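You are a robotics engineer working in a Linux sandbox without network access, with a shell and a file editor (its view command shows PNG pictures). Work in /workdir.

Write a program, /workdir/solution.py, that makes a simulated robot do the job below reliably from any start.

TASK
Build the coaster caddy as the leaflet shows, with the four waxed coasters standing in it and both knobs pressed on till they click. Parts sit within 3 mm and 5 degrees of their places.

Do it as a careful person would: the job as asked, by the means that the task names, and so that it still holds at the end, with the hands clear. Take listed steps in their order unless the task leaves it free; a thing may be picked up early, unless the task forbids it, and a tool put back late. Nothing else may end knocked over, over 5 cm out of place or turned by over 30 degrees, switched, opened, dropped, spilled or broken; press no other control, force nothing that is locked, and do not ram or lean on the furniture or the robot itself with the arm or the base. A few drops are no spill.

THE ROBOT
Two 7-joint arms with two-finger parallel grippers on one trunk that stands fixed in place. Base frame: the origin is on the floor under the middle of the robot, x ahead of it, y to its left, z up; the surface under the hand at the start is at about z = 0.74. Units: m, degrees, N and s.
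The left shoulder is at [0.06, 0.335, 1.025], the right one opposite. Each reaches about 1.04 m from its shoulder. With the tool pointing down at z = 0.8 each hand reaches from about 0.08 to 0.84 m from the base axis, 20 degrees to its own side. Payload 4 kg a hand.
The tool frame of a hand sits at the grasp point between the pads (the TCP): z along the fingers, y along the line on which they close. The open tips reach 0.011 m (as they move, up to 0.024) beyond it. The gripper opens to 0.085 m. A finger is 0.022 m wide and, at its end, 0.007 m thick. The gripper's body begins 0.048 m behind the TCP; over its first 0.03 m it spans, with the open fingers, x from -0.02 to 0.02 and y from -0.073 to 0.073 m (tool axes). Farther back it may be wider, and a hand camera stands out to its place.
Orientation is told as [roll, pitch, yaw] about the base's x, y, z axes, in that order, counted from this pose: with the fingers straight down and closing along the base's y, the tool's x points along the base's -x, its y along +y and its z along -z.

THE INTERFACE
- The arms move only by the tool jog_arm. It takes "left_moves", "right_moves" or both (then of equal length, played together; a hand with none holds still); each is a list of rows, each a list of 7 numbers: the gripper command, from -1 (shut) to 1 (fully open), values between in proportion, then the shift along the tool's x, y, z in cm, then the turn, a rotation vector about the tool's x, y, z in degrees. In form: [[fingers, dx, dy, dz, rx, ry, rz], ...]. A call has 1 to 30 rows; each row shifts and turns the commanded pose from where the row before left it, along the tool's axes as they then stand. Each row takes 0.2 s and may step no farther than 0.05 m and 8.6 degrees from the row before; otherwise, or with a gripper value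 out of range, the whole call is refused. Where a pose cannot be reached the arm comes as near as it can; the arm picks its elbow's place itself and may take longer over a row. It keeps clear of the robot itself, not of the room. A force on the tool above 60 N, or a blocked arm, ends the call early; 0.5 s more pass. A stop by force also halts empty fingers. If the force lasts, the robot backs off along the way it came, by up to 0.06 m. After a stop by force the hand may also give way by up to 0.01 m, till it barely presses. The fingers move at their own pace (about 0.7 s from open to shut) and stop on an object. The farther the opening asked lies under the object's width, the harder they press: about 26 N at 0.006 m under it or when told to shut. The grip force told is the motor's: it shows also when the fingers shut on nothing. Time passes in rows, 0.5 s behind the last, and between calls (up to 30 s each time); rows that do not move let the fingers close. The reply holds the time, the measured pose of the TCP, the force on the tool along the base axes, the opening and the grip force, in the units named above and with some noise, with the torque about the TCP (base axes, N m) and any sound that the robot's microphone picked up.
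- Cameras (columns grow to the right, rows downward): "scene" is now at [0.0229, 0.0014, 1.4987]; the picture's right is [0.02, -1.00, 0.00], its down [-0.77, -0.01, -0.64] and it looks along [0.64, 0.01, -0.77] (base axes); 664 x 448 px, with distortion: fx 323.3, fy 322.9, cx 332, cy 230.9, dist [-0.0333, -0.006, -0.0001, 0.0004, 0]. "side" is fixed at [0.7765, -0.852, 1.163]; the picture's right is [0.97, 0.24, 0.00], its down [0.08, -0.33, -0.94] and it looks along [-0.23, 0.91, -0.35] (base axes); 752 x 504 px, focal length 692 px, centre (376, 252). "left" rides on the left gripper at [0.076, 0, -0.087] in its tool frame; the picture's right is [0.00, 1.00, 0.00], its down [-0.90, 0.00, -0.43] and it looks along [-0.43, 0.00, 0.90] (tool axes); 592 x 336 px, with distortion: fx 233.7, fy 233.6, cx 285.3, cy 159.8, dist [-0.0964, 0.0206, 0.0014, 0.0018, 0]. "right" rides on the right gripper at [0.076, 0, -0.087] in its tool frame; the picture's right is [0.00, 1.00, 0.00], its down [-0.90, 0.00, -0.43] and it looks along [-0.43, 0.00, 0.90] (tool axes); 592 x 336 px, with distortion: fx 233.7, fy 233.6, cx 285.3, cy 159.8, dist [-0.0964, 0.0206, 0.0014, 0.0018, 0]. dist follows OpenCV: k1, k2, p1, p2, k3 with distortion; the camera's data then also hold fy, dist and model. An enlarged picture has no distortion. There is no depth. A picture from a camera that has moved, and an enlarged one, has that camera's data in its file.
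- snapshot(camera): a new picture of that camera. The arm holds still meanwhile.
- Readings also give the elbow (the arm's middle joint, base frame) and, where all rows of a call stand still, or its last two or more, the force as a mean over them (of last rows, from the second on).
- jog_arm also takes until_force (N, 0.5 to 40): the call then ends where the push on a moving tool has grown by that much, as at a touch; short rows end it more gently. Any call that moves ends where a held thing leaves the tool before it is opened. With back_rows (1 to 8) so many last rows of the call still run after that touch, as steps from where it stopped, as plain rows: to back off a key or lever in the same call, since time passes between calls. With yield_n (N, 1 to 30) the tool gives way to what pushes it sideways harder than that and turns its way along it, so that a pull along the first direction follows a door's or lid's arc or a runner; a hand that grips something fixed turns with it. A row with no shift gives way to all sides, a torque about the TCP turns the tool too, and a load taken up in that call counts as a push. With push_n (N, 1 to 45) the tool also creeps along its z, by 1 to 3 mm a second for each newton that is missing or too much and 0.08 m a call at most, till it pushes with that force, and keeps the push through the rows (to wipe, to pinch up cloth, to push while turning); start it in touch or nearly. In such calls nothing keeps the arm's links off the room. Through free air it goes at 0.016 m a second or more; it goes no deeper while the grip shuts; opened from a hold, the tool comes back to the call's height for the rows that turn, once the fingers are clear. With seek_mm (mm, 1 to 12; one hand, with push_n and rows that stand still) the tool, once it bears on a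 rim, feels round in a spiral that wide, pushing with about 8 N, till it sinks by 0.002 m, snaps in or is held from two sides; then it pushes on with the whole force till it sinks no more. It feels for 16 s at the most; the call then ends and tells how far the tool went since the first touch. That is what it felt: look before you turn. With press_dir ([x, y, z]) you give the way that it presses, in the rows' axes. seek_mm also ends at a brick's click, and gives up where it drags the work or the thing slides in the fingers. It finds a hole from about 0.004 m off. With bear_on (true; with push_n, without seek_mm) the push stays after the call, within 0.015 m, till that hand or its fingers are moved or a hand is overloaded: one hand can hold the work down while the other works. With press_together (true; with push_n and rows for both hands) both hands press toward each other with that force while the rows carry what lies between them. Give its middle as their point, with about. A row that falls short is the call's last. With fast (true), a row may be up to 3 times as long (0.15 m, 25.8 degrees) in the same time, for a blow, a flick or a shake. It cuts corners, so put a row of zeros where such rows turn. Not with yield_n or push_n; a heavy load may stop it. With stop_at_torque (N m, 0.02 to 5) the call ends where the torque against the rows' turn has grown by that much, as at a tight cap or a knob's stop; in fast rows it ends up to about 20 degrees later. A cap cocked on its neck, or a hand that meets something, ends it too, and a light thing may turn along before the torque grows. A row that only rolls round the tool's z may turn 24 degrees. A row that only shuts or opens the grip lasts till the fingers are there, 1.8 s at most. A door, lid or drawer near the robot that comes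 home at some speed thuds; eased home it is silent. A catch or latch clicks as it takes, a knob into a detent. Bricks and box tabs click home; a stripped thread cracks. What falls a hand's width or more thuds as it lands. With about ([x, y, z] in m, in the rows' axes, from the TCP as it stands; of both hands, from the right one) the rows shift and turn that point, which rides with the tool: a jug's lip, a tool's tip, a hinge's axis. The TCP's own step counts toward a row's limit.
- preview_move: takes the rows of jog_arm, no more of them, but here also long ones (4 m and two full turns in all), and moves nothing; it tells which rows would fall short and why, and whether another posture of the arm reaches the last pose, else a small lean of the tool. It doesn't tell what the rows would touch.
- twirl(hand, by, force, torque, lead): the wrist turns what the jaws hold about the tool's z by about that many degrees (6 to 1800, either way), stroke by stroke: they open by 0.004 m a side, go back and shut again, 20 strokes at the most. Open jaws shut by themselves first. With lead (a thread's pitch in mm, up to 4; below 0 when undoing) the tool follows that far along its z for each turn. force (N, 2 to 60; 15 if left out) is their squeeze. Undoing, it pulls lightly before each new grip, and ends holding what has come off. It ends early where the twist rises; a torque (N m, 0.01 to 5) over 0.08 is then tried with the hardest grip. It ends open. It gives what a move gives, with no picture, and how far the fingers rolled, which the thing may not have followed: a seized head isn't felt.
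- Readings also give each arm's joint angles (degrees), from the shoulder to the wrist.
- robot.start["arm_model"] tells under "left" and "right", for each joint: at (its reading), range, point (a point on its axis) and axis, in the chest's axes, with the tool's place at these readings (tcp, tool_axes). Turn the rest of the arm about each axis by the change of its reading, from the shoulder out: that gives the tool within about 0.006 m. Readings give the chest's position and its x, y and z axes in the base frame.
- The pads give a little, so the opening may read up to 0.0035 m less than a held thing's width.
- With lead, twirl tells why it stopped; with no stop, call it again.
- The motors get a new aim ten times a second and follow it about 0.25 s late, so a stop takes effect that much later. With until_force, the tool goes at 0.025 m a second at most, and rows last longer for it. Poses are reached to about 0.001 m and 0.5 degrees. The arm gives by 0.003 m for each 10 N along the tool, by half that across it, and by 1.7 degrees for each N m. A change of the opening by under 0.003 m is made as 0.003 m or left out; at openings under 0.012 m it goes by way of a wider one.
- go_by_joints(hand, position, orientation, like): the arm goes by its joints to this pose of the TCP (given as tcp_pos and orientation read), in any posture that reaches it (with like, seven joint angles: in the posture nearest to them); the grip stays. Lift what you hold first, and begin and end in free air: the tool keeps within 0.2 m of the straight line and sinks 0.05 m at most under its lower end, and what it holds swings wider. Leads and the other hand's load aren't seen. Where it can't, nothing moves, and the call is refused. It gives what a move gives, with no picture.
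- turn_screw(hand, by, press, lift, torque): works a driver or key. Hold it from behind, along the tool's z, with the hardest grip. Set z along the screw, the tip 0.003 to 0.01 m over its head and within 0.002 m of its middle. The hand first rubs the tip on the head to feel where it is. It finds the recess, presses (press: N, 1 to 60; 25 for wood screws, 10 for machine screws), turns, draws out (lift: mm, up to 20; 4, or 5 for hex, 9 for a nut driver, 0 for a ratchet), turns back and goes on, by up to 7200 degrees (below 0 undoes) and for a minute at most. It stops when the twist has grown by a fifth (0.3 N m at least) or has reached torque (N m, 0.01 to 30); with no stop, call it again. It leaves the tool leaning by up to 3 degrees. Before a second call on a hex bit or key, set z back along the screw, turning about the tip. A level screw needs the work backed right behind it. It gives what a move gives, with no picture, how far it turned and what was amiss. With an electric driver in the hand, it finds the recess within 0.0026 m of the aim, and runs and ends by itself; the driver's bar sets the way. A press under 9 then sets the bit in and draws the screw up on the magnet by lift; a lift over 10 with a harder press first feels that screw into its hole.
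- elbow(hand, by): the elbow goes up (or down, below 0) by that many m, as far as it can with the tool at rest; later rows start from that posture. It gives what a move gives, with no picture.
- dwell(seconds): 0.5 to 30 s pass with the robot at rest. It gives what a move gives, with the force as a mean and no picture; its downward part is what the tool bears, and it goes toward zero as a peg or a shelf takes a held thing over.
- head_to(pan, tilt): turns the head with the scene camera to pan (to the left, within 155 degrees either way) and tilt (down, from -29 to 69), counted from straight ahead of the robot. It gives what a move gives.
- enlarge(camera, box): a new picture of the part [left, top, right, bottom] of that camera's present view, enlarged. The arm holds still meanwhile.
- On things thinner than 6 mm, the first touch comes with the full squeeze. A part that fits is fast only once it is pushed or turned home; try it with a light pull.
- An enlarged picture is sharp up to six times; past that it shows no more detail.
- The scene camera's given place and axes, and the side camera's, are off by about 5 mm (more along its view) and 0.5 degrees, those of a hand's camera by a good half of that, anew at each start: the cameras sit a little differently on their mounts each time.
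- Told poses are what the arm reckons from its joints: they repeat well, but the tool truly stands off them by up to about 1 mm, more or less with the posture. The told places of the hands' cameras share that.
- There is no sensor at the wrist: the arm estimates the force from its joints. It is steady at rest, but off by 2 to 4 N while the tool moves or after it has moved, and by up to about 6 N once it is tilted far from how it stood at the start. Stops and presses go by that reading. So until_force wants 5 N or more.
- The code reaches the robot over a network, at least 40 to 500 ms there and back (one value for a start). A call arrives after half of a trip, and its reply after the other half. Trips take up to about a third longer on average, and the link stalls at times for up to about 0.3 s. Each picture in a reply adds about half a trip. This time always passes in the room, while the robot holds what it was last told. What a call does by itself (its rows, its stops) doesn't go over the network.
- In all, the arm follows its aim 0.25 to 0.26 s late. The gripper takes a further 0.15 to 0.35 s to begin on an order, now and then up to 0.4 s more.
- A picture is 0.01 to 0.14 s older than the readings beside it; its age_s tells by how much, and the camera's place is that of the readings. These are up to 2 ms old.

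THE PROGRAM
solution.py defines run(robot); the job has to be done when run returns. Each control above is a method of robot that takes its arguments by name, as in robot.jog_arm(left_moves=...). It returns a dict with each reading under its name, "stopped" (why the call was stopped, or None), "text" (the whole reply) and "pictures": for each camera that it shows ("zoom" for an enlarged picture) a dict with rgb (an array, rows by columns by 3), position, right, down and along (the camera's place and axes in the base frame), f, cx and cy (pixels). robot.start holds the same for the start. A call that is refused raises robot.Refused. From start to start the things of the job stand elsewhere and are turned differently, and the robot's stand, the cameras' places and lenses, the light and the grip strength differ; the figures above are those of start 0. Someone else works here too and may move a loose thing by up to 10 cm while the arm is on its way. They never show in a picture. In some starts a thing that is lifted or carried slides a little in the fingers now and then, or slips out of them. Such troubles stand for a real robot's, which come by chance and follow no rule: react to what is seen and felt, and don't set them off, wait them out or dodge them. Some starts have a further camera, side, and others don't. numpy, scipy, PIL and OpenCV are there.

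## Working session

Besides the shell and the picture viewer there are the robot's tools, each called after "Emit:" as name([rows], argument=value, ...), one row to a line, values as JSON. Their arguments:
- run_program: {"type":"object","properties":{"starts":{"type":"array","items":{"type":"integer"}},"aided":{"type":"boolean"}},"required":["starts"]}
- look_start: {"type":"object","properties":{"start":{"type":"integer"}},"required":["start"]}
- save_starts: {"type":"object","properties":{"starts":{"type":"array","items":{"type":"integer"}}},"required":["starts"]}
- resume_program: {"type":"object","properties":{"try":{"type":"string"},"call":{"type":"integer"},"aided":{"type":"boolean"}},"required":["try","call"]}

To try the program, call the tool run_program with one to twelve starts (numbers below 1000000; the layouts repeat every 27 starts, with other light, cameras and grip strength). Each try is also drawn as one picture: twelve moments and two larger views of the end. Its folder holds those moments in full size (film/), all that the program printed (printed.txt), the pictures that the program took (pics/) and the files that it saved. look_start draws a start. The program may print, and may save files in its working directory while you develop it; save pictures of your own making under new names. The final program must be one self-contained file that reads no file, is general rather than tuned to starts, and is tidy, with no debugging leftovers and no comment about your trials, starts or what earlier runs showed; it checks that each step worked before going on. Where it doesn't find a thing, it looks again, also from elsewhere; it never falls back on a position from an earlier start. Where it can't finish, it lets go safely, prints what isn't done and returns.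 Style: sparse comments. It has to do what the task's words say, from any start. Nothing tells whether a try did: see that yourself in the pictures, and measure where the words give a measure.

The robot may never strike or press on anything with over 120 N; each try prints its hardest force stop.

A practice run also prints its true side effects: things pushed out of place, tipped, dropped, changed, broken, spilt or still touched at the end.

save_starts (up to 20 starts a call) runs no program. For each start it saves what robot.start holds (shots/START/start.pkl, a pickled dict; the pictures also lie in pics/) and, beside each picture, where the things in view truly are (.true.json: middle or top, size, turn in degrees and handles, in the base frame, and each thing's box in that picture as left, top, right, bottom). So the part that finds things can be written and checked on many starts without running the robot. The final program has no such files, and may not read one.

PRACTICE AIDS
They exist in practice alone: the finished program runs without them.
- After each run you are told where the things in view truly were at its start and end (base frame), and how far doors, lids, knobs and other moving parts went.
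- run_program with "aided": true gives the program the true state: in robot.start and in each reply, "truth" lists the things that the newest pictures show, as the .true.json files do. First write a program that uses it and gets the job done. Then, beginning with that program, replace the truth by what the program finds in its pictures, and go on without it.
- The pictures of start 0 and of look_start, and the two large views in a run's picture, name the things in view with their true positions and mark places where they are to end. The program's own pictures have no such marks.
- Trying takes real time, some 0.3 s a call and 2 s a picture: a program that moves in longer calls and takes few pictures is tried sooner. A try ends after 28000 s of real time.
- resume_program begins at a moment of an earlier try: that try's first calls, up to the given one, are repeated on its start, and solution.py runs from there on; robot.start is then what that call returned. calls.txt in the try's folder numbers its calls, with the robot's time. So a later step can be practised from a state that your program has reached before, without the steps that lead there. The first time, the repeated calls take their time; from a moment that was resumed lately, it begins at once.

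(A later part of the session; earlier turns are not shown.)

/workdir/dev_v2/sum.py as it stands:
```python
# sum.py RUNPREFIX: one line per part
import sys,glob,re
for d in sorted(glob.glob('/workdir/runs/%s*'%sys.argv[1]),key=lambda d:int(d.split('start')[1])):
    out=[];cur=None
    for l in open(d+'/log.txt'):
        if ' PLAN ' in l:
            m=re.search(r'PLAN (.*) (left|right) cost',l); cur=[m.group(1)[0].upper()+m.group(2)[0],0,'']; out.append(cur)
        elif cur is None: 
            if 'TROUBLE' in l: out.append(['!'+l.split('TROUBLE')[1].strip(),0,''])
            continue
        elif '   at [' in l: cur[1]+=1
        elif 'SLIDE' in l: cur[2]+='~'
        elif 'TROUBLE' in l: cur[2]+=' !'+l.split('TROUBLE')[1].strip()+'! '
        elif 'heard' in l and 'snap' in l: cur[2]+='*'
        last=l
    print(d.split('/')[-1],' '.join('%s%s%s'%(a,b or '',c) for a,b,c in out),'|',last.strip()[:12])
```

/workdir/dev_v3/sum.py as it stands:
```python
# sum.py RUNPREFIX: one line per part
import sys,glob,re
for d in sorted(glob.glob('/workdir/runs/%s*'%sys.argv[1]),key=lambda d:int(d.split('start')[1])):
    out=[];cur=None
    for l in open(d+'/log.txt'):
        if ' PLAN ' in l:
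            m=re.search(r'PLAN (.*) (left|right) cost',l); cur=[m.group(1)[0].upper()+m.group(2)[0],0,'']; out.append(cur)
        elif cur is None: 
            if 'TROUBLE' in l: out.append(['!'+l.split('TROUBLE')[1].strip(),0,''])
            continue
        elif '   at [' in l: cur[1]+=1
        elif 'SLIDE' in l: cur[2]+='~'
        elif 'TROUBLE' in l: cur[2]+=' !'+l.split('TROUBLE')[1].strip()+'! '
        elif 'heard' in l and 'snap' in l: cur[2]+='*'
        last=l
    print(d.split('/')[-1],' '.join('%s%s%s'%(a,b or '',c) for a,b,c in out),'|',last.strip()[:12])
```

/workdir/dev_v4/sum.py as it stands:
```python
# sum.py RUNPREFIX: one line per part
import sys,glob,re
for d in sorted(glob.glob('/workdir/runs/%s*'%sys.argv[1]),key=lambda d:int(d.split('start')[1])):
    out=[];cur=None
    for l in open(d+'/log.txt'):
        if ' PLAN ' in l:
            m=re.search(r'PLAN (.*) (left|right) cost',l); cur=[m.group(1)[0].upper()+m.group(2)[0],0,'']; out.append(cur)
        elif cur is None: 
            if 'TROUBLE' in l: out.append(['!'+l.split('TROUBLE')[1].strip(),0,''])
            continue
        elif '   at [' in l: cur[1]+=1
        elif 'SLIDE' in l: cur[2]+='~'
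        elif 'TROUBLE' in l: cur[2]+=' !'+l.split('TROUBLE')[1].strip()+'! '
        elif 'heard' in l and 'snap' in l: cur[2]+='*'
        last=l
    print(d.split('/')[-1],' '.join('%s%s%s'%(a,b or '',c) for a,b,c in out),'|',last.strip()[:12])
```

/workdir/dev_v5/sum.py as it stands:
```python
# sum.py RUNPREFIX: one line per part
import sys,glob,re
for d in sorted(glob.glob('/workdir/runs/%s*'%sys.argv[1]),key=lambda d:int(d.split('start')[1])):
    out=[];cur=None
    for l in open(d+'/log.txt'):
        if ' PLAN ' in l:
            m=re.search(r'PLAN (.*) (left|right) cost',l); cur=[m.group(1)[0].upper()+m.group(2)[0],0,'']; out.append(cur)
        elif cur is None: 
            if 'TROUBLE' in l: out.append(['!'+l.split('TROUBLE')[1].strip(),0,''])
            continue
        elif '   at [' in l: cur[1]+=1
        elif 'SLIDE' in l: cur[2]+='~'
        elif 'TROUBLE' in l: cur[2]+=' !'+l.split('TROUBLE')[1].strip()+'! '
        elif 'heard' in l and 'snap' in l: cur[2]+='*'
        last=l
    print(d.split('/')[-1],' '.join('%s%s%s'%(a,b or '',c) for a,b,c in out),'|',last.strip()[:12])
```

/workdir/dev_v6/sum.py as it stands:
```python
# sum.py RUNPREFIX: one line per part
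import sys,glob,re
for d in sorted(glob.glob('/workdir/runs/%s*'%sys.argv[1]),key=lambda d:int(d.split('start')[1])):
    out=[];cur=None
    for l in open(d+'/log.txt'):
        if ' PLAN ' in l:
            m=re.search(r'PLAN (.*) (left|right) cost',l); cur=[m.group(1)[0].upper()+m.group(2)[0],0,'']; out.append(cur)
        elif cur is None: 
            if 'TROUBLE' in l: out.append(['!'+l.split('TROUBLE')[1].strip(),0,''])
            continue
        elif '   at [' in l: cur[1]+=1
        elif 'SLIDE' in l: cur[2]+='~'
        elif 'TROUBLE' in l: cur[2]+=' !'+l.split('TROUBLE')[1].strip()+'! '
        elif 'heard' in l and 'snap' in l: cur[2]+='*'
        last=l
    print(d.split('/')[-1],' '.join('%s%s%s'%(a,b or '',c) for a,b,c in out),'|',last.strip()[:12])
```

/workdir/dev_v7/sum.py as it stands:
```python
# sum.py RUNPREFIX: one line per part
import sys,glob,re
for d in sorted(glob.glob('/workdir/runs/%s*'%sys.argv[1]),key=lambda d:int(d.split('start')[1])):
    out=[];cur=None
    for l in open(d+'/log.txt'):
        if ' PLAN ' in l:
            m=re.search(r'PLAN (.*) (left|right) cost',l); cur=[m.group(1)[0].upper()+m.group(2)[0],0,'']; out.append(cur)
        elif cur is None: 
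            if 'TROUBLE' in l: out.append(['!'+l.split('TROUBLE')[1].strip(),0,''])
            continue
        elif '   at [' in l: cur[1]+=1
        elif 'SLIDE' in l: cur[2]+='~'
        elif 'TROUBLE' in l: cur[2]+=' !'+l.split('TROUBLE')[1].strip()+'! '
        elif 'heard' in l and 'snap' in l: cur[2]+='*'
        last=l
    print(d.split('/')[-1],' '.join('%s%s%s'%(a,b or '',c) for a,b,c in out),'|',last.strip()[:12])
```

Emit:
run_program(starts=[86,87,88,89,90,91,92,93,94,95,96,97], aided=true)

```text
start 86: the program ran to its end; ended at 1007 s after 465 calls; force stops 0; side effects: none; picture: runs/050_start86/film.png
truly, at the start (base frame, m): caddy base middle [0.428, -0.176, 0.75], turned -90.0 degrees; waxed coaster middle [0.435, 0.149, 0.792], turned 0.0 degrees; waxed coaster middle [0.435, 0.103, 0.792], turned 0.0 degrees; waxed coaster middle [0.435, 0.057, 0.792], turned 0.0 degrees; waxed coaster middle [0.435, 0.011, 0.792], turned 0.0 degrees; caddy end piece middle [0.435, -0.323, 0.83], turned -90.0 degrees; caddy rail middle [0.236, 0.073, 0.751], turned -90.0 degrees; caddy end piece middle [0.435, -0.387, 0.83], turned -90.0 degrees; caddy rail middle [0.304, 0.105, 0.751], turned 84.0 degrees; caddy handle bar middle [0.296, -0.132, 0.746], turned -83.0 degrees; caddy knob middle [0.328, -0.273, 0.751], turned 63.0 degrees; caddy knob middle [0.467, -0.452, 0.751], turned 112.0 degrees; coaster caddy leaflet middle [0.631, -0.092, 0.873], turned -94.0 degrees; red hose plug middle [0.395, -0.528, 0.747], turned -90.0 degrees; red hose plug middle [0.395, -0.582, 0.747], turned -90.0 degrees
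truly, at the end (base frame, m): caddy base middle [0.431, -0.179, 0.75], turned -90.0 degrees; waxed coaster middle [0.431, -0.218, 0.793], turned 0.0 degrees; waxed coaster middle [0.432, -0.192, 0.793], turned 0.0 degrees; waxed coaster middle [0.431, -0.166, 0.793], turned 0.0 degrees; waxed coaster middle [0.432, -0.14, 0.793], turned -1.0 degrees; caddy end piece middle [0.432, -0.113, 0.831], turned 90.0 degrees; caddy rail middle [0.487, -0.179, 0.787], turned -90.0 degrees; caddy end piece middle [0.431, -0.246, 0.831], turned -90.0 degrees; caddy rail middle [0.376, -0.179, 0.787], turned 90.0 degrees; caddy handle bar middle [0.432, -0.179, 0.898], turned -90.0 degrees; caddy knob middle [0.432, -0.113, 0.915], turned 63.0 degrees; caddy knob middle [0.431, -0.246, 0.915], turned 142.0 degrees; green trainer hose middle [0.303, -0.705, 0.744]; red trainer hose middle [0.303, -0.593, 0.744]; green hose plug middle [0.395, -0.694, 0.747], turned -90.0 degrees; green hose plug middle [0.395, -0.64, 0.747], turned -90.0 degrees

start 87: the program ran to its end; ended at 756 s after 359 calls; force stops 0; side effects: none; picture: runs/050_start87/film.png
truly, at the start (base frame, m): caddy base middle [0.509, 0.028, 0.75], turned 177.0 degrees; waxed coaster middle [0.535, 0.299, 0.792], turned 0.0 degrees; waxed coaster middle [0.535, 0.253, 0.792], turned 0.0 degrees; waxed coaster middle [0.535, 0.207, 0.792], turned 0.0 degrees; waxed coaster middle [0.535, 0.161, 0.792], turned 0.0 degrees; caddy end piece middle [0.535, -0.173, 0.83], turned -90.0 degrees; caddy rail middle [0.385, 0.213, 0.751], turned 103.0 degrees; caddy end piece middle [0.535, -0.237, 0.83], turned -90.0 degrees; caddy rail middle [0.367, 0.021, 0.751], turned -73.0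 degrees; caddy handle bar middle [0.398, -0.257, 0.746], turned -65.0 degrees; caddy knob middle [0.476, -0.106, 0.751], turned 128.0 degrees; caddy knob middle [0.594, -0.323, 0.751], turned 1.0 degrees; red hose plug middle [0.495, -0.378, 0.747], turned -90.0 degrees; coaster caddy leaflet middle [0.731, 0.076, 0.873], turned -92.0 degrees; red hose plug middle [0.495, -0.432, 0.747], turned -90.0 degrees; red trainer hose middle [0.403, -0.443, 0.744]
truly, at the end (base frame, m): caddy base middle [0.51, 0.03, 0.75], turned 179.0 degrees; waxed coaster middle [0.549, 0.029, 0.793], turned 88.0 degrees; waxed coaster middle [0.523, 0.03, 0.793], turned 88.0 degrees; waxed coaster middle [0.498, 0.03, 0.793], turned 89.0 degrees; waxed coaster middle [0.471, 0.031, 0.793], turned 89.0 degrees; caddy end piece middle [0.445, 0.031, 0.831], turned 179.0 degrees; caddy rail middle [0.512, 0.085, 0.787], turned 179.0 degrees; caddy end piece middle [0.577, 0.028, 0.831], turned -1.0 degrees; caddy rail middle [0.509, -0.026, 0.787], turned -1.0 degrees; caddy handle bar middle [0.511, 0.03, 0.898], turned -1.0 degrees; caddy knob middle [0.445, 0.031, 0.915], turned 157.0 degrees; caddy knob middle [0.577, 0.028, 0.915], turned 60.0 degrees

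start 88: the program ran to its end; ended at 1250 s after 683 calls; force stops 0; side effects: none; picture: runs/050_start88/film.png
truly, at the start (base frame, m): caddy base middle [0.46, -0.092, 0.75], turned 81.0 degrees; waxed coaster middle [0.485, 0.199, 0.792], turned 0.0 degrees; waxed coaster middle [0.485, 0.153, 0.792], turned 0.0 degrees; waxed coaster middle [0.485, 0.107, 0.792], turned 0.0 degrees; waxed coaster middle [0.485, 0.061, 0.792], turned 0.0 degrees; caddy end piece middle [0.485, -0.273, 0.83], turned -90.0 degrees; caddy rail middle [0.298, 0.094, 0.751], turned -102.0 degrees; caddy end piece middle [0.485, -0.337, 0.83], turned -90.0 degrees; caddy rail middle [0.366, 0.11, 0.751], turned -106.0 degrees; caddy handle bar middle [0.311, -0.162, 0.746], turned -103.0 degrees; caddy knob middle [0.405, -0.218, 0.751], turned -170.0 degrees; caddy knob middle [0.372, -0.291, 0.751], turned 72.0 degrees; coaster caddy leaflet middle [0.679, -0.083, 0.873], turned -86.0 degrees; red hose plug middle [0.445, -0.478, 0.747], turned -90.0 degrees
truly, at the end (base frame, m): caddy base middle [0.459, -0.092, 0.75], turned 81.0 degrees; waxed coaster middle [0.465, -0.053, 0.793], turned 170.0 degrees; waxed coaster middle [0.461, -0.079, 0.793], turned 171.0 degrees; waxed coaster middle [0.457, -0.105, 0.793], turned 171.0 degrees; waxed coaster middle [0.453, -0.13, 0.793], turned 80.0 degrees; caddy end piece middle [0.47, -0.027, 0.831], turned -99.0 degrees; caddy rail middle [0.405, -0.083, 0.787], turned -99.0 degrees; caddy end piece middle [0.448, -0.158, 0.831], turned -99.0 degrees; caddy rail middle [0.514, -0.101, 0.787], turned -99.0 degrees; caddy handle bar middle [0.459, -0.092, 0.898], turned -99.0 degrees; caddy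 knob middle [0.47, -0.027, 0.915], turned -107.0 degrees; caddy knob middle [0.448, -0.158, 0.915], turned 93.0 degrees; green trainer hose middle [0.353, -0.655, 0.744]

start 89: the program ran to its end; ended at 592 s after 315 calls; force stops 0; side effects: none; picture: runs/050_start89/film.png
truly, at the start (base frame, m): caddy base middle [0.403, -0.169, 0.75], turned -65.0 degrees; waxed coaster middle [0.435, 0.149, 0.792], turned 0.0 degrees; waxed coaster middle [0.435, 0.103, 0.792], turned 0.0 degrees; waxed coaster middle [0.435, 0.057, 0.792], turned 0.0 degrees; waxed coaster middle [0.435, 0.011, 0.792], turned 0.0 degrees; caddy end piece middle [0.435, -0.323, 0.83], turned -90.0 degrees; caddy rail middle [0.256, 0.03, 0.751], turned -84.0 degrees; caddy end piece middle [0.435, -0.387, 0.83], turned -90.0 degrees; caddy rail middle [0.311, 0.041, 0.751], turned 77.0 degrees; caddy handle bar middle [0.248, -0.444, 0.746], turned 93.0 degrees; caddy knob middle [0.46, -0.483, 0.751], turned 130.0 degrees; caddy knob middle [0.323, -0.371, 0.751], turned -129.0 degrees; red hose plug middle [0.395, -0.528, 0.747], turned -90.0 degrees; red hose plug middle [0.395, -0.582, 0.747], turned -90.0 degrees; coaster caddy leaflet middle [0.64, -0.115, 0.873], turned -93.0 degrees; green hose plug middle [0.395, -0.64, 0.747], turned -90.0 degrees
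truly, at the end (base frame, m): caddy base middle [0.407, -0.168, 0.75], turned -67.0 degrees; waxed coaster middle [0.422, -0.204, 0.793], turned 24.0 degrees; waxed coaster middle [0.413, -0.18, 0.793], turned 23.0 degrees; waxed coaster middle [0.402, -0.156, 0.793], turned 23.0 degrees; waxed coaster middle [0.392, -0.132, 0.793], turned 23.0 degrees; caddy end piece middle [0.381, -0.107, 0.831], turned -67.0 degrees; caddy rail middle [0.356, -0.19, 0.787], turned -67.0 degrees; caddy end piece middle [0.433, -0.228, 0.831], turned -67.0 degrees; caddy rail middle [0.458, -0.146, 0.787], turned 113.0 degrees; caddy handle bar middle [0.406, -0.168, 0.898], turned 113.0 degrees; caddy knob middle [0.433, -0.228, 0.915], turned 154.0 degrees; caddy knob middle [0.381, -0.107, 0.915], turned -138.0 degrees; green trainer hose middle [0.303, -0.705, 0.744]; red trainer hose middle [0.303, -0.593, 0.744]; green hose plug middle [0.395, -0.694, 0.747], turned -90.0 degrees; green hose plug middle [0.395, -0.64, 0.747], turned -90.0 degrees

start 90: the program ran to its end; ended at 641 s after 307 calls; force stops 0; side effects: none; picture: runs/050_start90/film.png
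truly, at the start (base frame, m): caddy base middle [0.529, -0.095, 0.75], turned 18.0 degrees; waxed coaster middle [0.535, 0.199, 0.792], turned 0.0 degrees; waxed coaster middle [0.535, 0.153, 0.792], turned 0.0 degrees; waxed coaster middle [0.535, 0.107, 0.792], turned 0.0 degrees; waxed coaster middle [0.535, 0.061, 0.792], turned 0.0 degrees; caddy end piece middle [0.535, -0.273, 0.83], turned -90.0 degrees; caddy rail middle [0.349, 0.134, 0.751], turned -93.0 degrees; caddy end piece middle [0.535, -0.337, 0.83], turned -90.0 degrees; caddy rail middle [0.421, 0.125, 0.751], turned -71.0 degrees; caddy handle bar middle [0.379, -0.125, 0.746], turned -90.0 degrees; caddy knob middle [0.675, -0.365, 0.751], turned 61.0 degrees; caddy knob middle [0.468, -0.395, 0.751], turned 156.0 degrees; coaster caddy leaflet middle [0.746, -0.106, 0.873], turned -90.0 degrees; red hose plug middle [0.495, -0.478, 0.747], turned -90.0 degrees; red hose plug middle [0.495, -0.532, 0.747], turned -90.0 degrees; red trainer hose middle [0.403, -0.543, 0.744]
truly, at the end (base frame, m): caddy base middle [0.527, -0.085, 0.75], turned 19.0 degrees; waxed coaster middle [0.564, -0.072, 0.793], turned -71.0 degrees; waxed coaster middle [0.54, -0.081, 0.793], turned -71.0 degrees; waxed coaster middle [0.515, -0.089, 0.793], turned -71.0 degrees; waxed coaster middle [0.491, -0.098, 0.793], turned -71.0 degrees; caddy end piece middle [0.59, -0.064, 0.831], turned -161.0 degrees; caddy rail middle [0.51, -0.033, 0.787], turned -161.0 degrees; caddy end piece middle [0.465, -0.106, 0.831], turned 19.0 degrees; caddy rail middle [0.545, -0.137, 0.787], turned -161.0 degrees; caddy handle bar middle [0.528, -0.085, 0.898], turned -161.0 degrees; caddy knob middle [0.59, -0.064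, 0.915], turned 82.0 degrees; caddy knob middle [0.465, -0.106, 0.915], turned -154.0 degrees; green trainer hose middle [0.403, -0.655, 0.744]

start 91: the program ran to its end; ended at 1612 s after 750 calls; force stops 0; side effects: none; picture: runs/050_start91/film.png
truly, at the start (base frame, m): caddy base middle [0.545, -0.016, 0.75], turned -76.0 degrees; waxed coaster middle [0.535, 0.299, 0.792], turned 0.0 degrees; waxed coaster middle [0.535, 0.253, 0.792], turned 0.0 degrees; waxed coaster middle [0.535, 0.207, 0.792], turned 0.0 degrees; waxed coaster middle [0.535, 0.161, 0.792], turned 0.0 degrees; caddy end piece middle [0.535, -0.173, 0.83], turned -90.0 degrees; caddy rail middle [0.386, 0.225, 0.751], turned -89.0 degrees; caddy end piece middle [0.535, -0.237, 0.83], turned -90.0 degrees; caddy rail middle [0.337, 0.2, 0.751], turned -84.0 degrees; caddy handle bar middle [0.399, 0.009, 0.746], turned -97.0 degrees; caddy knob middle [0.438, -0.272, 0.751], turned -180.0 degrees; caddy knob middle [0.398, -0.165, 0.751], turned 180.0 degrees; red hose plug middle [0.495, -0.378, 0.747], turned -90.0 degrees; coaster caddy leaflet middle [0.75, 0.017, 0.873], turned -91.0 degrees; red hose plug middle [0.495, -0.432, 0.747], turned -90.0 degrees; red trainer hose middle [0.403, -0.443, 0.744]
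truly, at the end (base frame, m): 
solution.py:2171: UserWarning: Gimbal lock detected. Setting third angle to zero since it is not possible to uniquely determine all angles.
  r = f(self, *a, **k); after(self, r, *a); return r
Stopped: the coaster can't be reached. Not fitted: 1 x coaster, 1 x handle bar, 2 x knob

start 92: the program ran to its end; ended at 1208 s after 685 calls; force stops 0; side effects: none; picture: runs/050_start92/film.png
truly, at the start (base frame, m): caddy base middle [0.532, 0.032, 0.75], turned -90.0 degrees; waxed coaster middle [0.535, 0.299, 0.792], turned 0.0 degrees; waxed coaster middle [0.535, 0.253, 0.792], turned 0.0 degrees; waxed coaster middle [0.535, 0.207, 0.792], turned 0.0 degrees; waxed coaster middle [0.535, 0.161, 0.792], turned 0.0 degrees; caddy end piece middle [0.535, -0.173, 0.83], turned -90.0 degrees; caddy rail middle [0.372, 0.139, 0.751], turned -92.0 degrees; caddy end piece middle [0.535, -0.237, 0.83], turned -90.0 degrees; caddy rail middle [0.422, 0.196, 0.751], turned -85.0 degrees; caddy handle bar middle [0.393, -0.072, 0.746], turned -61.0 degrees; caddy knob middle [0.51, -0.307, 0.751], turned 37.0 degrees; caddy knob middle [0.515, -0.106, 0.751], turned -90.0 degrees; coaster caddy leaflet middle [0.72, -0.013, 0.873], turned -89.0 degrees; red hose plug middle [0.495, -0.378, 0.747], turned -90.0 degrees; red hose plug middle [0.495, -0.432, 0.747], turned -90.0 degrees
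truly, at the end (base frame, m): caddy base middle [0.532, 0.032, 0.75], turned -90.0 degrees; waxed coaster middle [0.535, 0.299, 0.792], turned 0.0 degrees; waxed coaster middle [0.535, 0.253, 0.792], turned 0.0 degrees; waxed coaster middle [0.535, 0.207, 0.792], turned 0.0 degrees; waxed coaster middle [0.535, 0.161, 0.792], turned 0.0 degrees; caddy end piece middle [0.533, 0.098, 0.831], turned -90.0 degrees; caddy rail middle [0.328, 0.215, 0.745], turned -89.0 degrees; caddy end piece middle [0.532, -0.035, 0.831], turned -90.0 degrees; caddy rail middle [0.422, 0.196, 0.751], turned -85.0 degrees; caddy handle bar middle [0.393, -0.072, 0.746], turned -61.0 degrees; caddy knob middle [0.51, -0.307, 0.751], turned 37.0 degrees; caddy knob middle [0.515, -0.106, 0.751], turned -90.0 degrees
Stopped: the rail slipped out. Not fitted: 2 x rail, 4 x coaster, 1 x handle bar, 2 x knob

start 93: the program ran to its end; ended at 784 s after 362 calls; force stops 0; side effects: none; picture: runs/050_start93/film.png
truly, at the start (base frame, m): caddy base middle [0.426, -0.101, 0.75], turned -88.0 degrees; waxed coaster middle [0.435, 0.199, 0.792], turned 0.0 degrees; waxed coaster middle [0.435, 0.153, 0.792], turned 0.0 degrees; waxed coaster middle [0.435, 0.107, 0.792], turned 0.0 degrees; waxed coaster middle [0.435, 0.061, 0.792], turned 0.0 degrees; caddy end piece middle [0.435, -0.273, 0.83], turned -90.0 degrees; caddy rail middle [0.27, 0.106, 0.751], turned -85.0 degrees; caddy end piece middle [0.435, -0.337, 0.83], turned -90.0 degrees; caddy rail middle [0.32, 0.068, 0.751], turned 85.0 degrees; caddy handle bar middle [0.27, -0.127, 0.746], turned -106.0 degrees; caddy knob middle [0.417, -0.402, 0.751], turned 158.0 degrees; caddy knob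 middle [0.276, -0.25, 0.751], turned 123.0 degrees; coaster caddy leaflet middle [0.637, -0.11, 0.873], turned -92.0 degrees; red hose plug middle [0.395, -0.478, 0.747], turned -90.0 degrees; red hose plug middle [0.395, -0.532, 0.747], turned -90.0 degrees; red trainer hose middle [0.303, -0.543, 0.744]
truly, at the end (base frame, m): caddy base middle [0.421, -0.107, 0.75], turned -88.0 degrees; waxed coaster middle [0.419, -0.068, 0.793], turned 2.0 degrees; waxed coaster middle [0.42, -0.094, 0.793], turned 2.0 degrees; waxed coaster middle [0.422, -0.12, 0.793], turned 2.0 degrees; waxed coaster middle [0.422, -0.146, 0.793], turned 2.0 degrees; caddy end piece middle [0.418, -0.041, 0.831], turned -88.0 degrees; caddy rail middle [0.366, -0.109, 0.787], turned -88.0 degrees; caddy end piece middle [0.423, -0.173, 0.831], turned -88.0 degrees; caddy rail middle [0.476, -0.105, 0.787], turned 92.0 degrees; caddy handle bar middle [0.42, -0.107, 0.898], turned -88.0 degrees; caddy knob middle [0.423, -0.172, 0.915], turned -170.0 degrees; caddy knob middle [0.418, -0.041, 0.915], turned 156.0 degrees; green trainer hose middle [0.303, -0.655, 0.744]; red trainer hose middle [0.303, -0.543, 0.744]; green hose plug middle [0.395, -0.644, 0.747], turned -90.0 degrees

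start 94: the program ran to its end; ended at 615 s after 313 calls; force stops 0; side effects: none; picture: runs/050_start94/film.png
truly, at the start (base frame, m): caddy base middle [0.449, -0.134, 0.75], turned -100.0 degrees; waxed coaster middle [0.435, 0.199, 0.792], turned 0.0 degrees; waxed coaster middle [0.435, 0.153, 0.792], turned 0.0 degrees; waxed coaster middle [0.435, 0.107, 0.792], turned 0.0 degrees; waxed coaster middle [0.435, 0.061, 0.792], turned 0.0 degrees; caddy end piece middle [0.435, -0.273, 0.83], turned -90.0 degrees; caddy rail middle [0.271, 0.123, 0.751], turned -65.0 degrees; caddy end piece middle [0.435, -0.337, 0.83], turned -90.0 degrees; caddy rail middle [0.34, 0.06, 0.751], turned -89.0 degrees; caddy handle bar middle [0.29, -0.096, 0.746], turned -90.0 degrees; caddy knob middle [0.304, -0.23, 0.751], turned 146.0 degrees; caddy knob middle [0.234, -0.079, 0.751], turned -170.0 degrees; coaster caddy leaflet middle [0.646, -0.056, 0.873], turned -89.0 degrees; red hose plug middle [0.395, -0.478, 0.747], turned -90.0 degrees; red hose plug middle [0.395, -0.532, 0.747], turned -90.0 degrees; red trainer hose middle [0.303, -0.543, 0.744]
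truly, at the end (base frame, m): caddy base middle [0.45, -0.135, 0.75], turned -101.0 degrees; waxed coaster middle [0.444, -0.174, 0.793], turned -10.0 degrees; waxed coaster middle [0.447, -0.148, 0.793], turned -11.0 degrees; waxed coaster middle [0.452, -0.123, 0.793], turned -11.0 degrees; waxed coaster middle [0.457, -0.097, 0.793], turned -11.0 degrees; caddy end piece middle [0.463, -0.071, 0.831], turned -101.0 degrees; caddy rail middle [0.396, -0.126, 0.787], turned -101.0 degrees; caddy end piece middle [0.438, -0.2, 0.831], turned -101.0 degrees; caddy rail middle [0.505, -0.146, 0.787], turned -101.0 degrees; caddy handle bar middle [0.45, -0.136, 0.898], turned -101.0 degrees; caddy knob middle [0.438, -0.2, 0.915], turned 135.0 degrees; caddy knob middle [0.463, -0.071, 0.915], turned 180.0 degrees; green trainer hose middle [0.303, -0.655, 0.744]; red trainer hose middle [0.303, -0.543, 0.744]; green hose plug middle [0.395, -0.644, 0.747], turned -90.0 degrees

start 95: the program ran to its end; ended at 964 s after 455 calls; force stops 0; side effects: none; picture: runs/050_start95/film.png
truly, at the start (base frame, m): caddy base middle [0.627, -0.101, 0.75], turned -100.0 degrees; waxed coaster middle [0.635, 0.199, 0.792], turned 0.0 degrees; waxed coaster middle [0.635, 0.153, 0.792], turned 0.0 degrees; waxed coaster middle [0.635, 0.107, 0.792], turned 0.0 degrees; waxed coaster middle [0.635, 0.061, 0.792], turned 0.0 degrees; caddy end piece middle [0.635, -0.273, 0.83], turned -90.0 degrees; caddy rail middle [0.456, 0.126, 0.751], turned -85.0 degrees; caddy end piece middle [0.635, -0.337, 0.83], turned -90.0 degrees; caddy rail middle [0.535, 0.096, 0.751], turned -93.0 degrees; caddy handle bar middle [0.494, -0.154, 0.746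], turned 100.0 degrees; caddy knob middle [0.749, -0.363, 0.751], turned -60.0 degrees; caddy knob middle [0.531, -0.272, 0.751], turned -50.0 degrees; red hose plug middle [0.595, -0.478, 0.747], turned -90.0 degrees; coaster caddy leaflet middle [0.844, -0.071, 0.873], turned -88.0 degrees
truly, at the end (base frame, m): caddy base middle [0.623, -0.099, 0.75], turned -99.0 degrees; waxed coaster middle [0.616, -0.137, 0.793], turned -8.0 degrees; waxed coaster middle [0.621, -0.112, 0.793], turned -9.0 degrees; waxed coaster middle [0.624, -0.086, 0.793], turned -9.0 degrees; waxed coaster middle [0.63, -0.061, 0.793], turned -9.0 degrees; caddy end piece middle [0.634, -0.034, 0.831], turned -99.0 degrees; caddy rail middle [0.569, -0.091, 0.787], turned -99.0 degrees; caddy end piece middle [0.613, -0.164, 0.831], turned -99.0 degrees; caddy rail middle [0.678, -0.107, 0.787], turned -99.0 degrees; caddy handle bar middle [0.623, -0.099, 0.898], turned 81.0 degrees; caddy knob middle [0.634, -0.034, 0.915], turned -10.0 degrees; caddy knob middle [0.613, -0.164, 0.915], turned -64.0 degrees

start 96: the program ran to its end; ended at 932 s after 530 calls; force stops 0; side effects: none; picture: runs/050_start96/film.png
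truly, at the start (base frame, m): caddy base middle [0.435, -0.215, 0.75], turned 6.0 degrees; waxed coaster middle [0.435, 0.099, 0.792], turned 0.0 degrees; waxed coaster middle [0.435, 0.053, 0.792], turned 0.0 degrees; waxed coaster middle [0.435, 0.007, 0.792], turned 0.0 degrees; waxed coaster middle [0.435, -0.039, 0.792], turned 0.0 degrees; caddy end piece middle [0.435, -0.373, 0.83], turned -90.0 degrees; caddy rail middle [0.259, 0.021, 0.751], turned -78.0 degrees; caddy end piece middle [0.435, -0.437, 0.83], turned -90.0 degrees; caddy rail middle [0.323, 0.039, 0.751], turned -104.0 degrees; caddy handle bar middle [0.294, -0.338, 0.746], turned -81.0 degrees; caddy knob middle [0.446, -0.49, 0.751], turned 148.0 degrees; caddy knob middle [0.251, -0.494, 0.751], turned 120.0 degrees; red hose plug middle [0.395, -0.578, 0.747], turned -90.0 degrees; red hose plug middle [0.395, -0.632, 0.747], turned -90.0 degrees; green hose plug middle [0.395, -0.69, 0.747], turned -90.0 degrees; coaster caddy leaflet middle [0.643, -0.189, 0.873], turned -89.0 degrees
truly, at the end (base frame, m): caddy base middle [0.471, -0.217, 0.75], turned 0.0 degrees; waxed coaster middle [0.433, -0.217, 0.793], turned -90.0 degrees; waxed coaster middle [0.458, -0.218, 0.793], turned -90.0 degrees; waxed coaster middle [0.484, -0.217, 0.793], turned -90.0 degrees; waxed coaster middle [0.51, -0.217, 0.793], turned -90.0 degrees; caddy end piece middle [0.538, -0.217, 0.831], turned 0.0 degrees; caddy rail middle [0.471, -0.162, 0.787], turned 180.0 degrees; caddy end piece middle [0.406, -0.217, 0.831], turned 0.0 degrees; caddy rail middle [0.471, -0.272, 0.787], turned 180.0 degrees; caddy handle bar middle [0.471, -0.217, 0.898], turned -180.0 degrees; caddy knob middle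 [0.537, -0.217, 0.915], turned 178.0 degrees; caddy knob middle [0.406, -0.217, 0.915], turned 150.0 degrees; green trainer hose middle [0.303, -0.755, 0.744]; red trainer hose middle [0.303, -0.643, 0.744]; green hose plug middle [0.395, -0.744, 0.747], turned -90.0 degrees; green hose plug middle [0.395, -0.69, 0.747], turned -90.0 degrees

start 97: the program ran to its end; ended at 756 s after 362 calls; force stops 0; side effects: none; picture: runs/050_start97/film.png
truly, at the start (base frame, m): caddy base middle [0.447, -0.208, 0.75], turned -97.0 degrees; waxed coaster middle [0.485, 0.149, 0.792], turned 0.0 degrees; waxed coaster middle [0.485, 0.103, 0.792], turned 0.0 degrees; waxed coaster middle [0.485, 0.057, 0.792], turned 0.0 degrees; waxed coaster middle [0.485, 0.011, 0.792], turned 0.0 degrees; caddy end piece middle [0.485, -0.323, 0.83], turned -90.0 degrees; caddy rail middle [0.291, -0.089, 0.751], turned 96.0 degrees; caddy end piece middle [0.485, -0.387, 0.83], turned -90.0 degrees; caddy rail middle [0.376, 0.075, 0.751], turned -73.0 degrees; caddy handle bar middle [0.34, -0.15, 0.746], turned -90.0 degrees; caddy knob middle [0.299, -0.37, 0.751], turned 160.0 degrees; caddy knob middle [0.348, -0.355, 0.751], turned -164.0 degrees; red hose plug middle [0.445, -0.528, 0.747], turned -90.0 degrees; red hose plug middle [0.445, -0.582, 0.747], turned -90.0 degrees; coaster caddy leaflet middle [0.679, -0.168, 0.873], turned -92.0 degrees; red trainer hose middle [0.353, -0.593, 0.744]
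truly, at the end (base frame, m): caddy base middle [0.45, -0.209, 0.75], turned -98.0 degrees; waxed coaster middle [0.444, -0.247, 0.793], turned -7.0 degrees; waxed coaster middle [0.447, -0.222, 0.793], turned -8.0 degrees; waxed coaster middle [0.451, -0.196, 0.793], turned -8.0 degrees; waxed coaster middle [0.455, -0.17, 0.793], turned -8.0 degrees; caddy end piece middle [0.459, -0.144, 0.831], turned -98.0 degrees; caddy rail middle [0.395, -0.202, 0.787], turned 82.0 degrees; caddy end piece middle [0.441, -0.274, 0.831], turned -98.0 degrees; caddy rail middle [0.505, -0.216, 0.787], turned -98.0 degrees; caddy handle bar middle [0.45, -0.209, 0.898], turned -98.0 degrees; caddy knob middle [0.459, -0.144, 0.915], turned 122.0 degrees; caddy knob middle [0.441, -0.274, 0.915], turned -143.0 degrees; green trainer hose middle [0.353, -0.705, 0.744]; red trainer hose middle [0.353, -0.593, 0.744]
```

```bash
cd /workdir; python3 dev/sum.py 050 | cut -c1-1100
```

```text
050_start86 Er23~ !the end piece slid in the fingers!  Er2 Er2 Rr2 Rr~ !the rail slid in the fingers!  Rr2 Cr4 Cr4 Cr5 Cl5 Hl !the handle bar slipped out!  Hr !the handle bar slipped out!  Hr2 Kr2* Kl2* | 1531 end
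050_start87 Er2 Er2 Rr2 Rr2 Cr~ !the coaster slid in the fingers!  Cr5 Cl5 Cl4 Cl~ !the coaster slid in the fingers!  Cl4 Hr2 Kr2* Kr2* | 1271 end
050_start88 Er2 Er2 Rr2 Rr2 Cr~ !the coaster slid in the fingers!  Cr Cl5 Cl4 Cl4 Cr !the coaster slipped out!  Cl4 Hl2 Kr2* Kr !the knob slipped out!  Kr Kr Kr Kr Kr Kr Kr Kr2* | 1890 end
050_start89 Er2 Er2 Rr2 Rr2 Cr4 Cr4 Cr4 Cl4 Hl2 Kr4* Kr3* | 1010 end
050_start90 Er2 Er2 Rr2 Rr2 Cr4 Cr4 Cr4 Cr4 Hr2 Kr2* Kr5* | 1089 end
050_start91 Er2 Er2 Rr2 Rr2 Cr4 Cr4 Cl5 Cl !the coaster slipped out!  !the coaster can't be reached!  !the coaster can't be reached!  !the coaster can't be reached!  !the coaster can't be reached!  !the coaster can't be reached!  !the coaster can't be reached!  !the coaster can't be reached!  Cr Cl Cr Cr Cl Cr Cr | 2158 end
050_start92 Er2 Er2 Rr !the rail slipped out!  Rr Rr Rr Rr Rr Rl Rl Rr Rr Rl Rr Rr Rl Rr Rl | 1649 end
050_start93 Er2 Er2 Rr2 Rr2 Cr6 !the coaster doesn't sit right!  Cr4 Cr4 Cr4 Cr5 Hr2 Kr3* Kl2* | 1262 end
050_start94 Er2 Er2 Rr2 Rr2 Cr4 Cr4 Cr4 Cr4 Hr2 Kr2* Kr2* | 1045 end
050_start95 Er2 Er2 Rr2 Rr2 Cr4 Cr4 Cr4 Cl~ !the coaster slid in the fingers!  Cl46~ !the coaster slid in the fingers!  Cl4 Hl2 Kr Kr2* Kr Kr2* | 1588 end
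050_start96 Er2 Er2 Rr2 Rr2 Cr4 Cr4 Cr4 Cr5 Hl !the handle bar slipped out!  !the handle bar can't be reached!  !the handle bar can't be reached!  !the handle bar can't be reached!  Hl !the left hand was stopped: the pose is out of reach!  Hl Hr2 Kr2* Kr2* | 1501 end
050_start97 Er2 Er2 Rr2 Rr2 Cr~ !the coaster slid in the fingers!  Cr~ !the coaster slid in the fingers!  Cr4 Cr4 Cl5 Cl4 Hl2 Kr2* Kr3* | 1253 end
```

```bash
cd /workdir && grep -n "PLAN\|TROUBLE\|LOCATED\|truth\|NOTE home" runs/050_start92/log.txt | cut -c1-200 | head -70
```

```text
9:  30 PLAN end piece Grip right cost 0.64 part (532.9 -170.0 760.0 | [0.  0.  0.4]) grip (0.0 0.0 123.0 | [0. 0. 0.]) rock 0 seat (66.0 0.0 0.0 | [  0.   0. -90.]) 0
49:  88 PLAN end piece Grip right cost 0.34 part (536.6 -236.3 760.0 | [0. 0. 0.]) grip (0.0 0.0 123.0 | [0. 0. 0.]) rock 0 seat (-66.0 0.0 0.0 | [  0.   0. -90.]) 0
88: 143 PLAN rail Grip right cost 0.40 part (369.5 134.9 740.0 | [ 0.   0.  88.7]) grip (0.0 0.0 29.0 | [  0.   0. 180.]) rock 0 seat (0.0 55.0 16.0 | [0. 0. 0.]) 0
105: 167 TROUBLE the rail slipped out
135: 228 LOCATED rail True loose [('(377.4 110.5 745.0 | [90.  -0.  87.1])', array([388.4, 110. , 745. ]))] fitted 2
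136: 228       truth [([0.388, 0.11, 0.745], -93.0, 90), ([0.422, 0.196, 0.751], -85.0, 0)]
142: 243 PLAN rail Roll right cost 4.11 part (377.4 110.5 745.0 | [90.  -0.  87.1]) grip (-35.0 24.3 21.4 | [ 70.   0. 180.]) rock 0 seat False 0.0
197: 357 LOCATED rail True loose [('(366.0 110.8 745.0 | [90.   0.  86.8])', array([376.9, 110.1, 745. ]))] fitted 2
198: 357       truth [([0.378, 0.11, 0.745], -93.0, 90), ([0.422, 0.196, 0.751], -85.0, 0)]
204: 371 PLAN rail Roll right cost 2.38 part (366.0 110.8 745.0 | [90.   0.  86.8]) grip (0.0 24.3 21.4 | [ 70.   0. 180.]) rock 0 seat False 0.0
260: 484 LOCATED rail True loose [('(357.5 109.4 745.0 | [-90.   -0.  -93.2])', array([368.5, 108.8, 745. ]))] fitted 2
261: 484       truth [([0.368, 0.109, 0.745], -93.0, 90), ([0.422, 0.196, 0.751], -85.0, 0)]
267: 503 PLAN rail Roll right cost 1.70 part (357.5 109.4 745.0 | [-90.   -0.  -93.2]) grip (-0.0 -24.3 21.4 | [70.  0.  0.]) rock 0 seat False 0.0
323: 628 LOCATED rail True loose [('(346.2 109.0 745.0 | [90.   0.  87.6])', array([357.1, 108.5, 745. ]))] fitted 2
324: 628       truth [([0.357, 0.108, 0.745], -92.0, 90), ([0.422, 0.196, 0.751], -85.0, 0)]
330: 643 PLAN rail Roll right cost 1.71 part (346.2 109.0 745.0 | [90.   0.  87.6]) grip (35.0 24.3 21.4 | [ 70.   0. 180.]) rock 0 seat False 0.0
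363: 718 NOTE home left [14.1, 15.4, -1.0, 71.2, 0.2, 93.5, 15.1] None (470.2 219.7 1139.9 | [179.9   0.  -30.2])
390: 767 LOCATED rail True loose [('(334.3 108.0 745.0 | [90.   0.  88.1])', array([345.3, 107.6, 745. ]))] fitted 2
391: 767       truth [([0.346, 0.107, 0.745], -92.0, 90), ([0.422, 0.196, 0.751], -85.0, 0)]
399: 786 PLAN rail Roll right cost 2.38 part (334.3 108.0 745.0 | [90.   0.  88.1]) grip (35.0 24.3 21.4 | [ 70.   0. 180.]) rock 0 seat False 0.0
454: 893 LOCATED rail True loose [('(326.8 105.8 745.0 | [90.   0.  88.1])', array([337.8, 105.4, 745. ]))] fitted 2
455: 893       truth [([0.338, 0.105, 0.745], -92.0, 90), ([0.422, 0.196, 0.751], -85.0, 0)]
458: 903 PLAN rail Grip left cost 0.18 part (326.8 105.8 745.0 | [90.   0.  88.1]) grip (0.0 21.0 11.0 | [-90.   0.   0.]) rock 0 seat False 0.0
478: 957 PLAN rail Roll left cost 0.09 part (332.1 -204.5 745.0 | [90.   0.  90.7]) grip (0.0 24.3 21.4 | [-70.   0.   0.]) rock 0 seat False 0.0
530:1072 LOCATED rail True loose [('(310.4 -204.7 745.0 | [90.   0.  91.3])', array([ 321.4, -204.4,  745. ]))] fitted 2
531:1072       truth [([0.321, -0.204, 0.745], -89.0, 90), ([0.422, 0.196, 0.751], -85.0, 0)]
534:1085 PLAN rail Grip right cost 0.45 part (310.4 -204.7 745.0 | [90.   0.  91.3]) grip (0.0 21.0 11.0 | [-90.   0.   0.]) rock 0 seat False 0.0
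561:1145 PLAN rail Grip right cost 0.38 part (394.0 -239.2 745.0 | [ 90.    0.  120.7]) grip (0.0 21.0 11.0 | [ 90.   0. 180.]) rock 0 seat False 0.0
586:1202 PLAN rail Roll left cost 1.36 part (332.1 -204.5 745.0 | [90.   0.  90.7]) grip (0.0 24.3 21.4 | [-70.   0.   0.]) rock 0 seat False 0.0
640:1312 LOCATED rail True loose [('(308.7 -202.9 745.0 | [90.  -0.  90.2])', array([ 319.7, -202.9,  745. ]))] fitted 2
641:1312       truth [([0.319, -0.203, 0.745], -90.0, 90), ([0.422, 0.196, 0.751], -85.0, 0)]
644:1322 PLAN rail Grip right cost 0.46 part (308.7 -202.9 745.0 | [90.  -0.  90.2]) grip (4.4 22.1 11.0 | [ 90.   0. 168.]) rock 0 seat False 0.0
667:1373 PLAN rail Roll right cost 1.82 part (358.0 125.9 745.0 | [90.   0.  90.7]) grip (0.0 24.3 21.4 | [ 70.   0. 180.]) rock 0 seat False 0.0
722:1469 LOCATED rail True loose [('(311.8 124.1 745.0 | [90.  0. 90.])', array([322.8, 124.1, 745. ]))] fitted 2
723:1469       truth [([0.323, 0.124, 0.745], -90.0, 90), ([0.422, 0.196, 0.751], -85.0, 0)]
726:1478 PLAN rail Grip left cost 0.25 part (311.8 124.1 745.0 | [90.  0. 90.]) grip (0.0 21.0 11.0 | [ 90.   0. 180.]) rock 0 seat False 0.0
750:1520 PLAN rail Roll right cost 2.09 part (326.9 215.5 745.0 | [90.   0.  90.7]) grip (-35.0 24.3 21.4 | [ 70.   0. 180.]) rock 0 seat False 0.0
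802:1604 LOCATED rail True loose [('(304.0 120.2 745.0 | [90.   0.  90.9])', array([315. , 120.4, 745. ]))] fitted 2
803:1604       truth [([0.315, 0.12, 0.745], -89.0, 90), ([0.422, 0.196, 0.751], -85.0, 0)]
806:1611 PLAN rail Grip left cost 0.46 part (304.0 120.2 745.0 | [90.   0.  90.9]) grip (-4.4 22.1 11.0 | [-90.   0.  12.]) rock 0 seat False 0.0
```

```bash
cd /workdir && sed -n 204,232p runs/050_start92/log.txt | cut -c1-220; echo; sed -n 478,503p runs/050_start92/log.txt | cut -c1-220; grep -l "PLAN rail Roll" runs/*/log.txt
```

```text
 371 PLAN rail Roll right cost 2.38 part (366.0 110.8 745.0 | [90.   0.  86.8]) grip (0.0 24.3 21.4 | [ 70.   0. 180.]) rock 0 seat False 0.0
 372   #148 preview every row is in reach
 373   #149 t269 r 1  [0.1304, -0.7496, 1.0801] [-0.1, -0.2, -129.9] F [0.7, -0.6, 0.2] w 0.0852 J [-100   18  -28   81    8   83  123]  
 379   #150 t276 r 27  [0.3983, 0.0754, 0.9153] [-19.1, -0.6, -94.5] F [-1.1, -1.2, -0.3] w 0.0852 J [ 22  54 -48  64  20  84  23]  
 382   #151 t277 r 1  [0.4083, 0.1089, 0.9157] [-20.0, 0.0, -93.3] F [-0.4, -0.4, -0.8] w 0.0852 J [ 27  58 -47  54  20  89  25]  
 384   #153 snapshot right
 385     fit check_base sup 0.90 m 0.68 n 417 chg [ 1.47 -0.45  0.66 -0.08 -0.   -0.01] (533.4 31.3 760.7 | [-0.1 -0.  -0. ])
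 385     fit check_part sup 0.98 m 0.78 n 164 chg [-0.17 -0.7  -0.46 -0.06 -0.02 -0.03] (393.9 -73.8 739.5 | [-0.1 -0.  -0. ])
 385     fit check_part sup 0.98 m 0.78 n 164 chg [-0.17 -0.7  -0.46 -0.06 -0.02 -0.03] (393.9 -73.8 739.5 | [-0.1 -0.  -0. ])
 385     fit check_part sup 0.83 m 0.81 n 143 chg [ 1.58 -1.33 -0.35 -0.    0.01  0.04] (367.5 109.4 744.6 | [-0.  0.  0.])
 385     fit check_part sup 0.83 m 0.81 n 143 chg [-0.43 -1.37 -0.4  -0.    0.01  0.04] (367.5 109.4 744.6 | [0. 0. 0.])
 387   #154 t281 r 7  [0.4425, 0.105, 0.9059] [-20.1, 0.1, -93.3] F [-0.8, 0.1, -1.3] w 0.0208 J [ 27  61 -45  47  21  92  29]  
 393   #155 t287 r 27 {'until_force': 10} [0.3972, 0.1076, 0.7806] [-20.1, 0.0, -93.3] F [-0.1, 0.1, -0.2] w 0.0208 J [ 26  66 -44  65  24  72  25]  
 395   #156 t288 r 2 {'until_force': 10} [0.3932, 0.1081, 0.7717] [-20.1, 0.0, -93.2] F [0.8, -0.6, -0.3] w 0.0208 J [ 26  67 -44  66  24  71  24]  
 396   #157 t290 r 3  [0.3893, 0.1088, 0.771] [-20.0, 0.1, -93.3] F [0.6, -0.3, -0.7] w 0.0208 J [ 26  66 -44  66  24  70  24]  
 398   #158 t291 r 5  [0.3893, 0.1087, 0.7683] [-20.1, 0.2, -93.3] F [1.0, 1.1, 3.8] w 0.0212 J [ 26  67 -44  66  24  70  24]  
 401   #159 t293 r 2  [0.3892, 0.1086, 0.7692] [-20.2, -0.2, -93.2] F [1.1, -0.6, 5.6] w 0.016 J [ 26  67 -44  66  24  71  24]  
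 404   #160 t295 r 6  [0.3733, 0.1102, 0.7744] [-0.8, 0.2, -93.4] F [1.0, 0.8, 3.9] w 0.0152 J [ 35  54 -35  84  35  52   6]  
 406   #161 t296 r 5  [0.356, 0.1107, 0.7736] [18.4, 0.1, -93.2] F [-0.6, -0.3, 4.5] w 0.0164 J [ 53  48 -20  97  51  42 -20]  
 409   #162 t298 r 5  [0.346, 0.1086, 0.7684] [37.5, -0.4, -92.9] F [0.3, 0.6, 0.1] w 0.0152 J [ 75  50  -4 104  69  44 -49]  
 411   #163 t300 r 4  [0.3359, 0.112, 0.7666] [53.0, 0.1, -92.9] F [-0.3, 1.3, 2.8] w 0.0152 J [ 88  58   3 104  76  53 -66]  
 411   #164 t300 r 1  [0.3345, 0.1112, 0.7668] [52.9, 0.0, -93.0] F [0.7, 0.9, 2.1] w 0.0152 J [ 88  57   3 104  76  53 -66]  
 413   #165 t301 r 1  [0.3331, 0.1115, 0.7666] [53.0, 0.1, -93.0] F [1.3, 1.0, 4.0] w 0.0148 J [ 88  57   3 104  76  53 -67]  
 414   #166 t302 r 1  [0.3317, 0.1117, 0.7663] [53.0, 0.1, -93.5] F [1.8, 0.8, 4.2] w 0.0148 J [ 88  58   2 104  75  54 -66]  
 415   #167 t303 r 1  [0.3296, 0.1121, 0.7664] [53.0, 0.0, -93.5] F [2.1, 0.2, 2.2] w 0.0148 J [ 88  58   2 103  75  54 -66]  
 416   #168 t304 r 2  [0.3299, 0.1121, 0.7659] [53.1, 0.0, -93.5] F [2.7, 0.5, 3.5] w 0.0276 J [ 89  58   2 103  75  54 -66]  
 419   #169 t307 r 9  [0.3241, 0.1119, 0.8099] [53.0, 0.0, -93.4] F [0.1, 0.1, -0.1] w 0.0268 J [ 88  52   1 104  72  56 -61]  
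 421   #170 preview every row is in reach
 423   #171 t310 r 6  [0.3242, 0.1122, 0.9206] [53.0, 0.0, -93.5] F [0.9, -0.1, 0.7] w 0.0268 J [ 87  39  -2 103  65  63 -46]  

 957 PLAN rail Roll left cost 0.09 part (332.1 -204.5 745.0 | [90.   0.  90.7]) grip (0.0 24.3 21.4 | [-70.   0.   0.]) rock 0 seat False 0.0
 957   #383 preview every row is in reach
 958   #384 t682 l 1  [0.3327, -0.2039, 0.8356] [-0.3, 0.0, 90.8] F [0.4, 0.6, -1.2] w 0.0341 J [60 50 -7 68  6 62 22]  
 960   #385 t683 l 3  [0.374, -0.204, 0.8258] [20.0, 0.0, 90.8] F [-1.6, -0.2, 1.1] w 0.0852 J [ 47  65 -15  43  -3  85  35]  
 964   #387 snapshot left
 964     fit check_part sup 0.89 m 0.59 n 136 chg [-1.61  1.95 -0.41 -0.02 -0.05 -0.16] (392.3 -72.1 739.6 | [-0.  -0.  -0.2])
 964     fit check_part sup 0.89 m 0.59 n 136 chg [ 0.37  1.97 -0.41 -0.02 -0.05 -0.17] (392.2 -72.1 739.6 | [-0.  -0.  -0.2])
 964     fit check_part sup 0.32 m 0.19 n 145 chg [-1.35  0.36 -0.54 -0.06  0.01  1.11] (330.8 -204.1 744.5 | [-0.1  0.   1.1])
 964     fit check_part sup 0.98 m 0.86 n 145 chg [-0.87  0.38 -0.83 -0.07  0.04  0.31] (321.3 -204.1 744.2 | [-0.1  0.   0.3])
 966   #388 t687 l 4  [0.3655, -0.2031, 0.8222] [20.0, 0.0, 90.7] F [-0.8, 0.4, 0.6] w 0.0204 J [ 47  64 -15  46  -3  83  35]  
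 970   #389 t689 l 11 {'until_force': 10} [0.347, -0.2032, 0.772] [20.0, -0.1, 91.2] F [-0.6, 0.2, 2.9] w 0.0204 J [ 48  66 -15  52  -3  75  34]  
 972   #390 t691 l 3  [0.3425, -0.2039, 0.7715] [20.0, 0.0, 91.2] F [0.4, 0.7, 2.7] w 0.0204 J [ 48  66 -15  53  -3  74  34]  
 974   #391 t692 l 5  [0.3431, -0.204, 0.7676] [20.0, 0.0, 91.2] F [-0.1, 0.1, 3.1] w 0.0204 J [ 48  66 -15  52  -3  74  34]  
 976   #392 t694 l 2  [0.3431, -0.2046, 0.7684] [20.1, 0.0, 91.2] F [-0.6, 0.3, 5.3] w 0.016 J [ 48  66 -15  52  -3  74  34]  
 980   #393 t696 l 6  [0.327, -0.2036, 0.7732] [1.0, -0.1, 91.1] F [2.2, 0.8, 3.4] w 0.0152 J [60 55 -7 71  6 55 22]  
 983   #394 t697 l 5  [0.3109, -0.2048, 0.7753] [-18.4, 0.4, 91.1] F [0.7, 0.5, 6.5] w 0.0156 J [78 52  8 82 17 42  3]  
 987   #395 t700 l 5  [0.2988, -0.2042, 0.7699] [-37.6, -0.1, 90.9] F [2.7, 1.7, 1.9] w 0.0156 J [ 92  56  14  87  41  43 -28]  
 990   #396 t702 l 4  [0.2901, -0.2044, 0.7655] [-53.0, -0.2, 91.2] F [1.6, 0.8, 1.4] w 0.0156 J [ 94  63   4  85  63  58 -51]  
 991   #397 t703 l 1  [0.2889, -0.205, 0.7659] [-53.0, -0.2, 91.1] F [2.1, 1.5, 3.0] w 0.0156 J [ 94  63   4  85  63  59 -51]  
 993   #398 t704 l 1  [0.2866, -0.2045, 0.7656] [-53.0, -0.2, 91.1] F [2.8, 1.2, 1.7] w 0.0156 J [ 94  63   4  85  63  59 -51]  
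 993   #399 t705 l 1  [0.285, -0.2047, 0.7664] [-53.0, 0.0, 90.8] F [1.5, 2.2, 2.1] w 0.0156 J [ 94  62   4  86  63  58 -52]  
 994   #400 t706 l 1  [0.2834, -0.2041, 0.7668] [-53.0, 0.1, 90.8] F [2.1, 0.8, 1.8] w 0.0156 J [ 94  62   3  86  64  59 -52]  
 996   #401 t707 l 2  [0.2837, -0.2041, 0.7667] [-53.0, 0.0, 90.9] F [1.9, 1.0, 2.0] w 0.0264 J [ 94  62   3  86  64  59 -52]  
 999   #402 t709 l 9  [0.2786, -0.2043, 0.8095] [-53.0, 0.1, 90.9] F [1.2, 0.4, 0.6] w 0.0264 J [ 93  58   0  87  64  63 -49]  
1000   #403 preview every row is in reach
1002   #404 t712 l 6  [0.2787, -0.2041, 0.9209] [-52.9, 0.1, 90.9] F [0.5, 0.3, 0.9] w 0.0264 J [ 92  46  -2  85  60  70 -38]  
runs/039_start13/log.txt
runs/050_start92/log.txt
```

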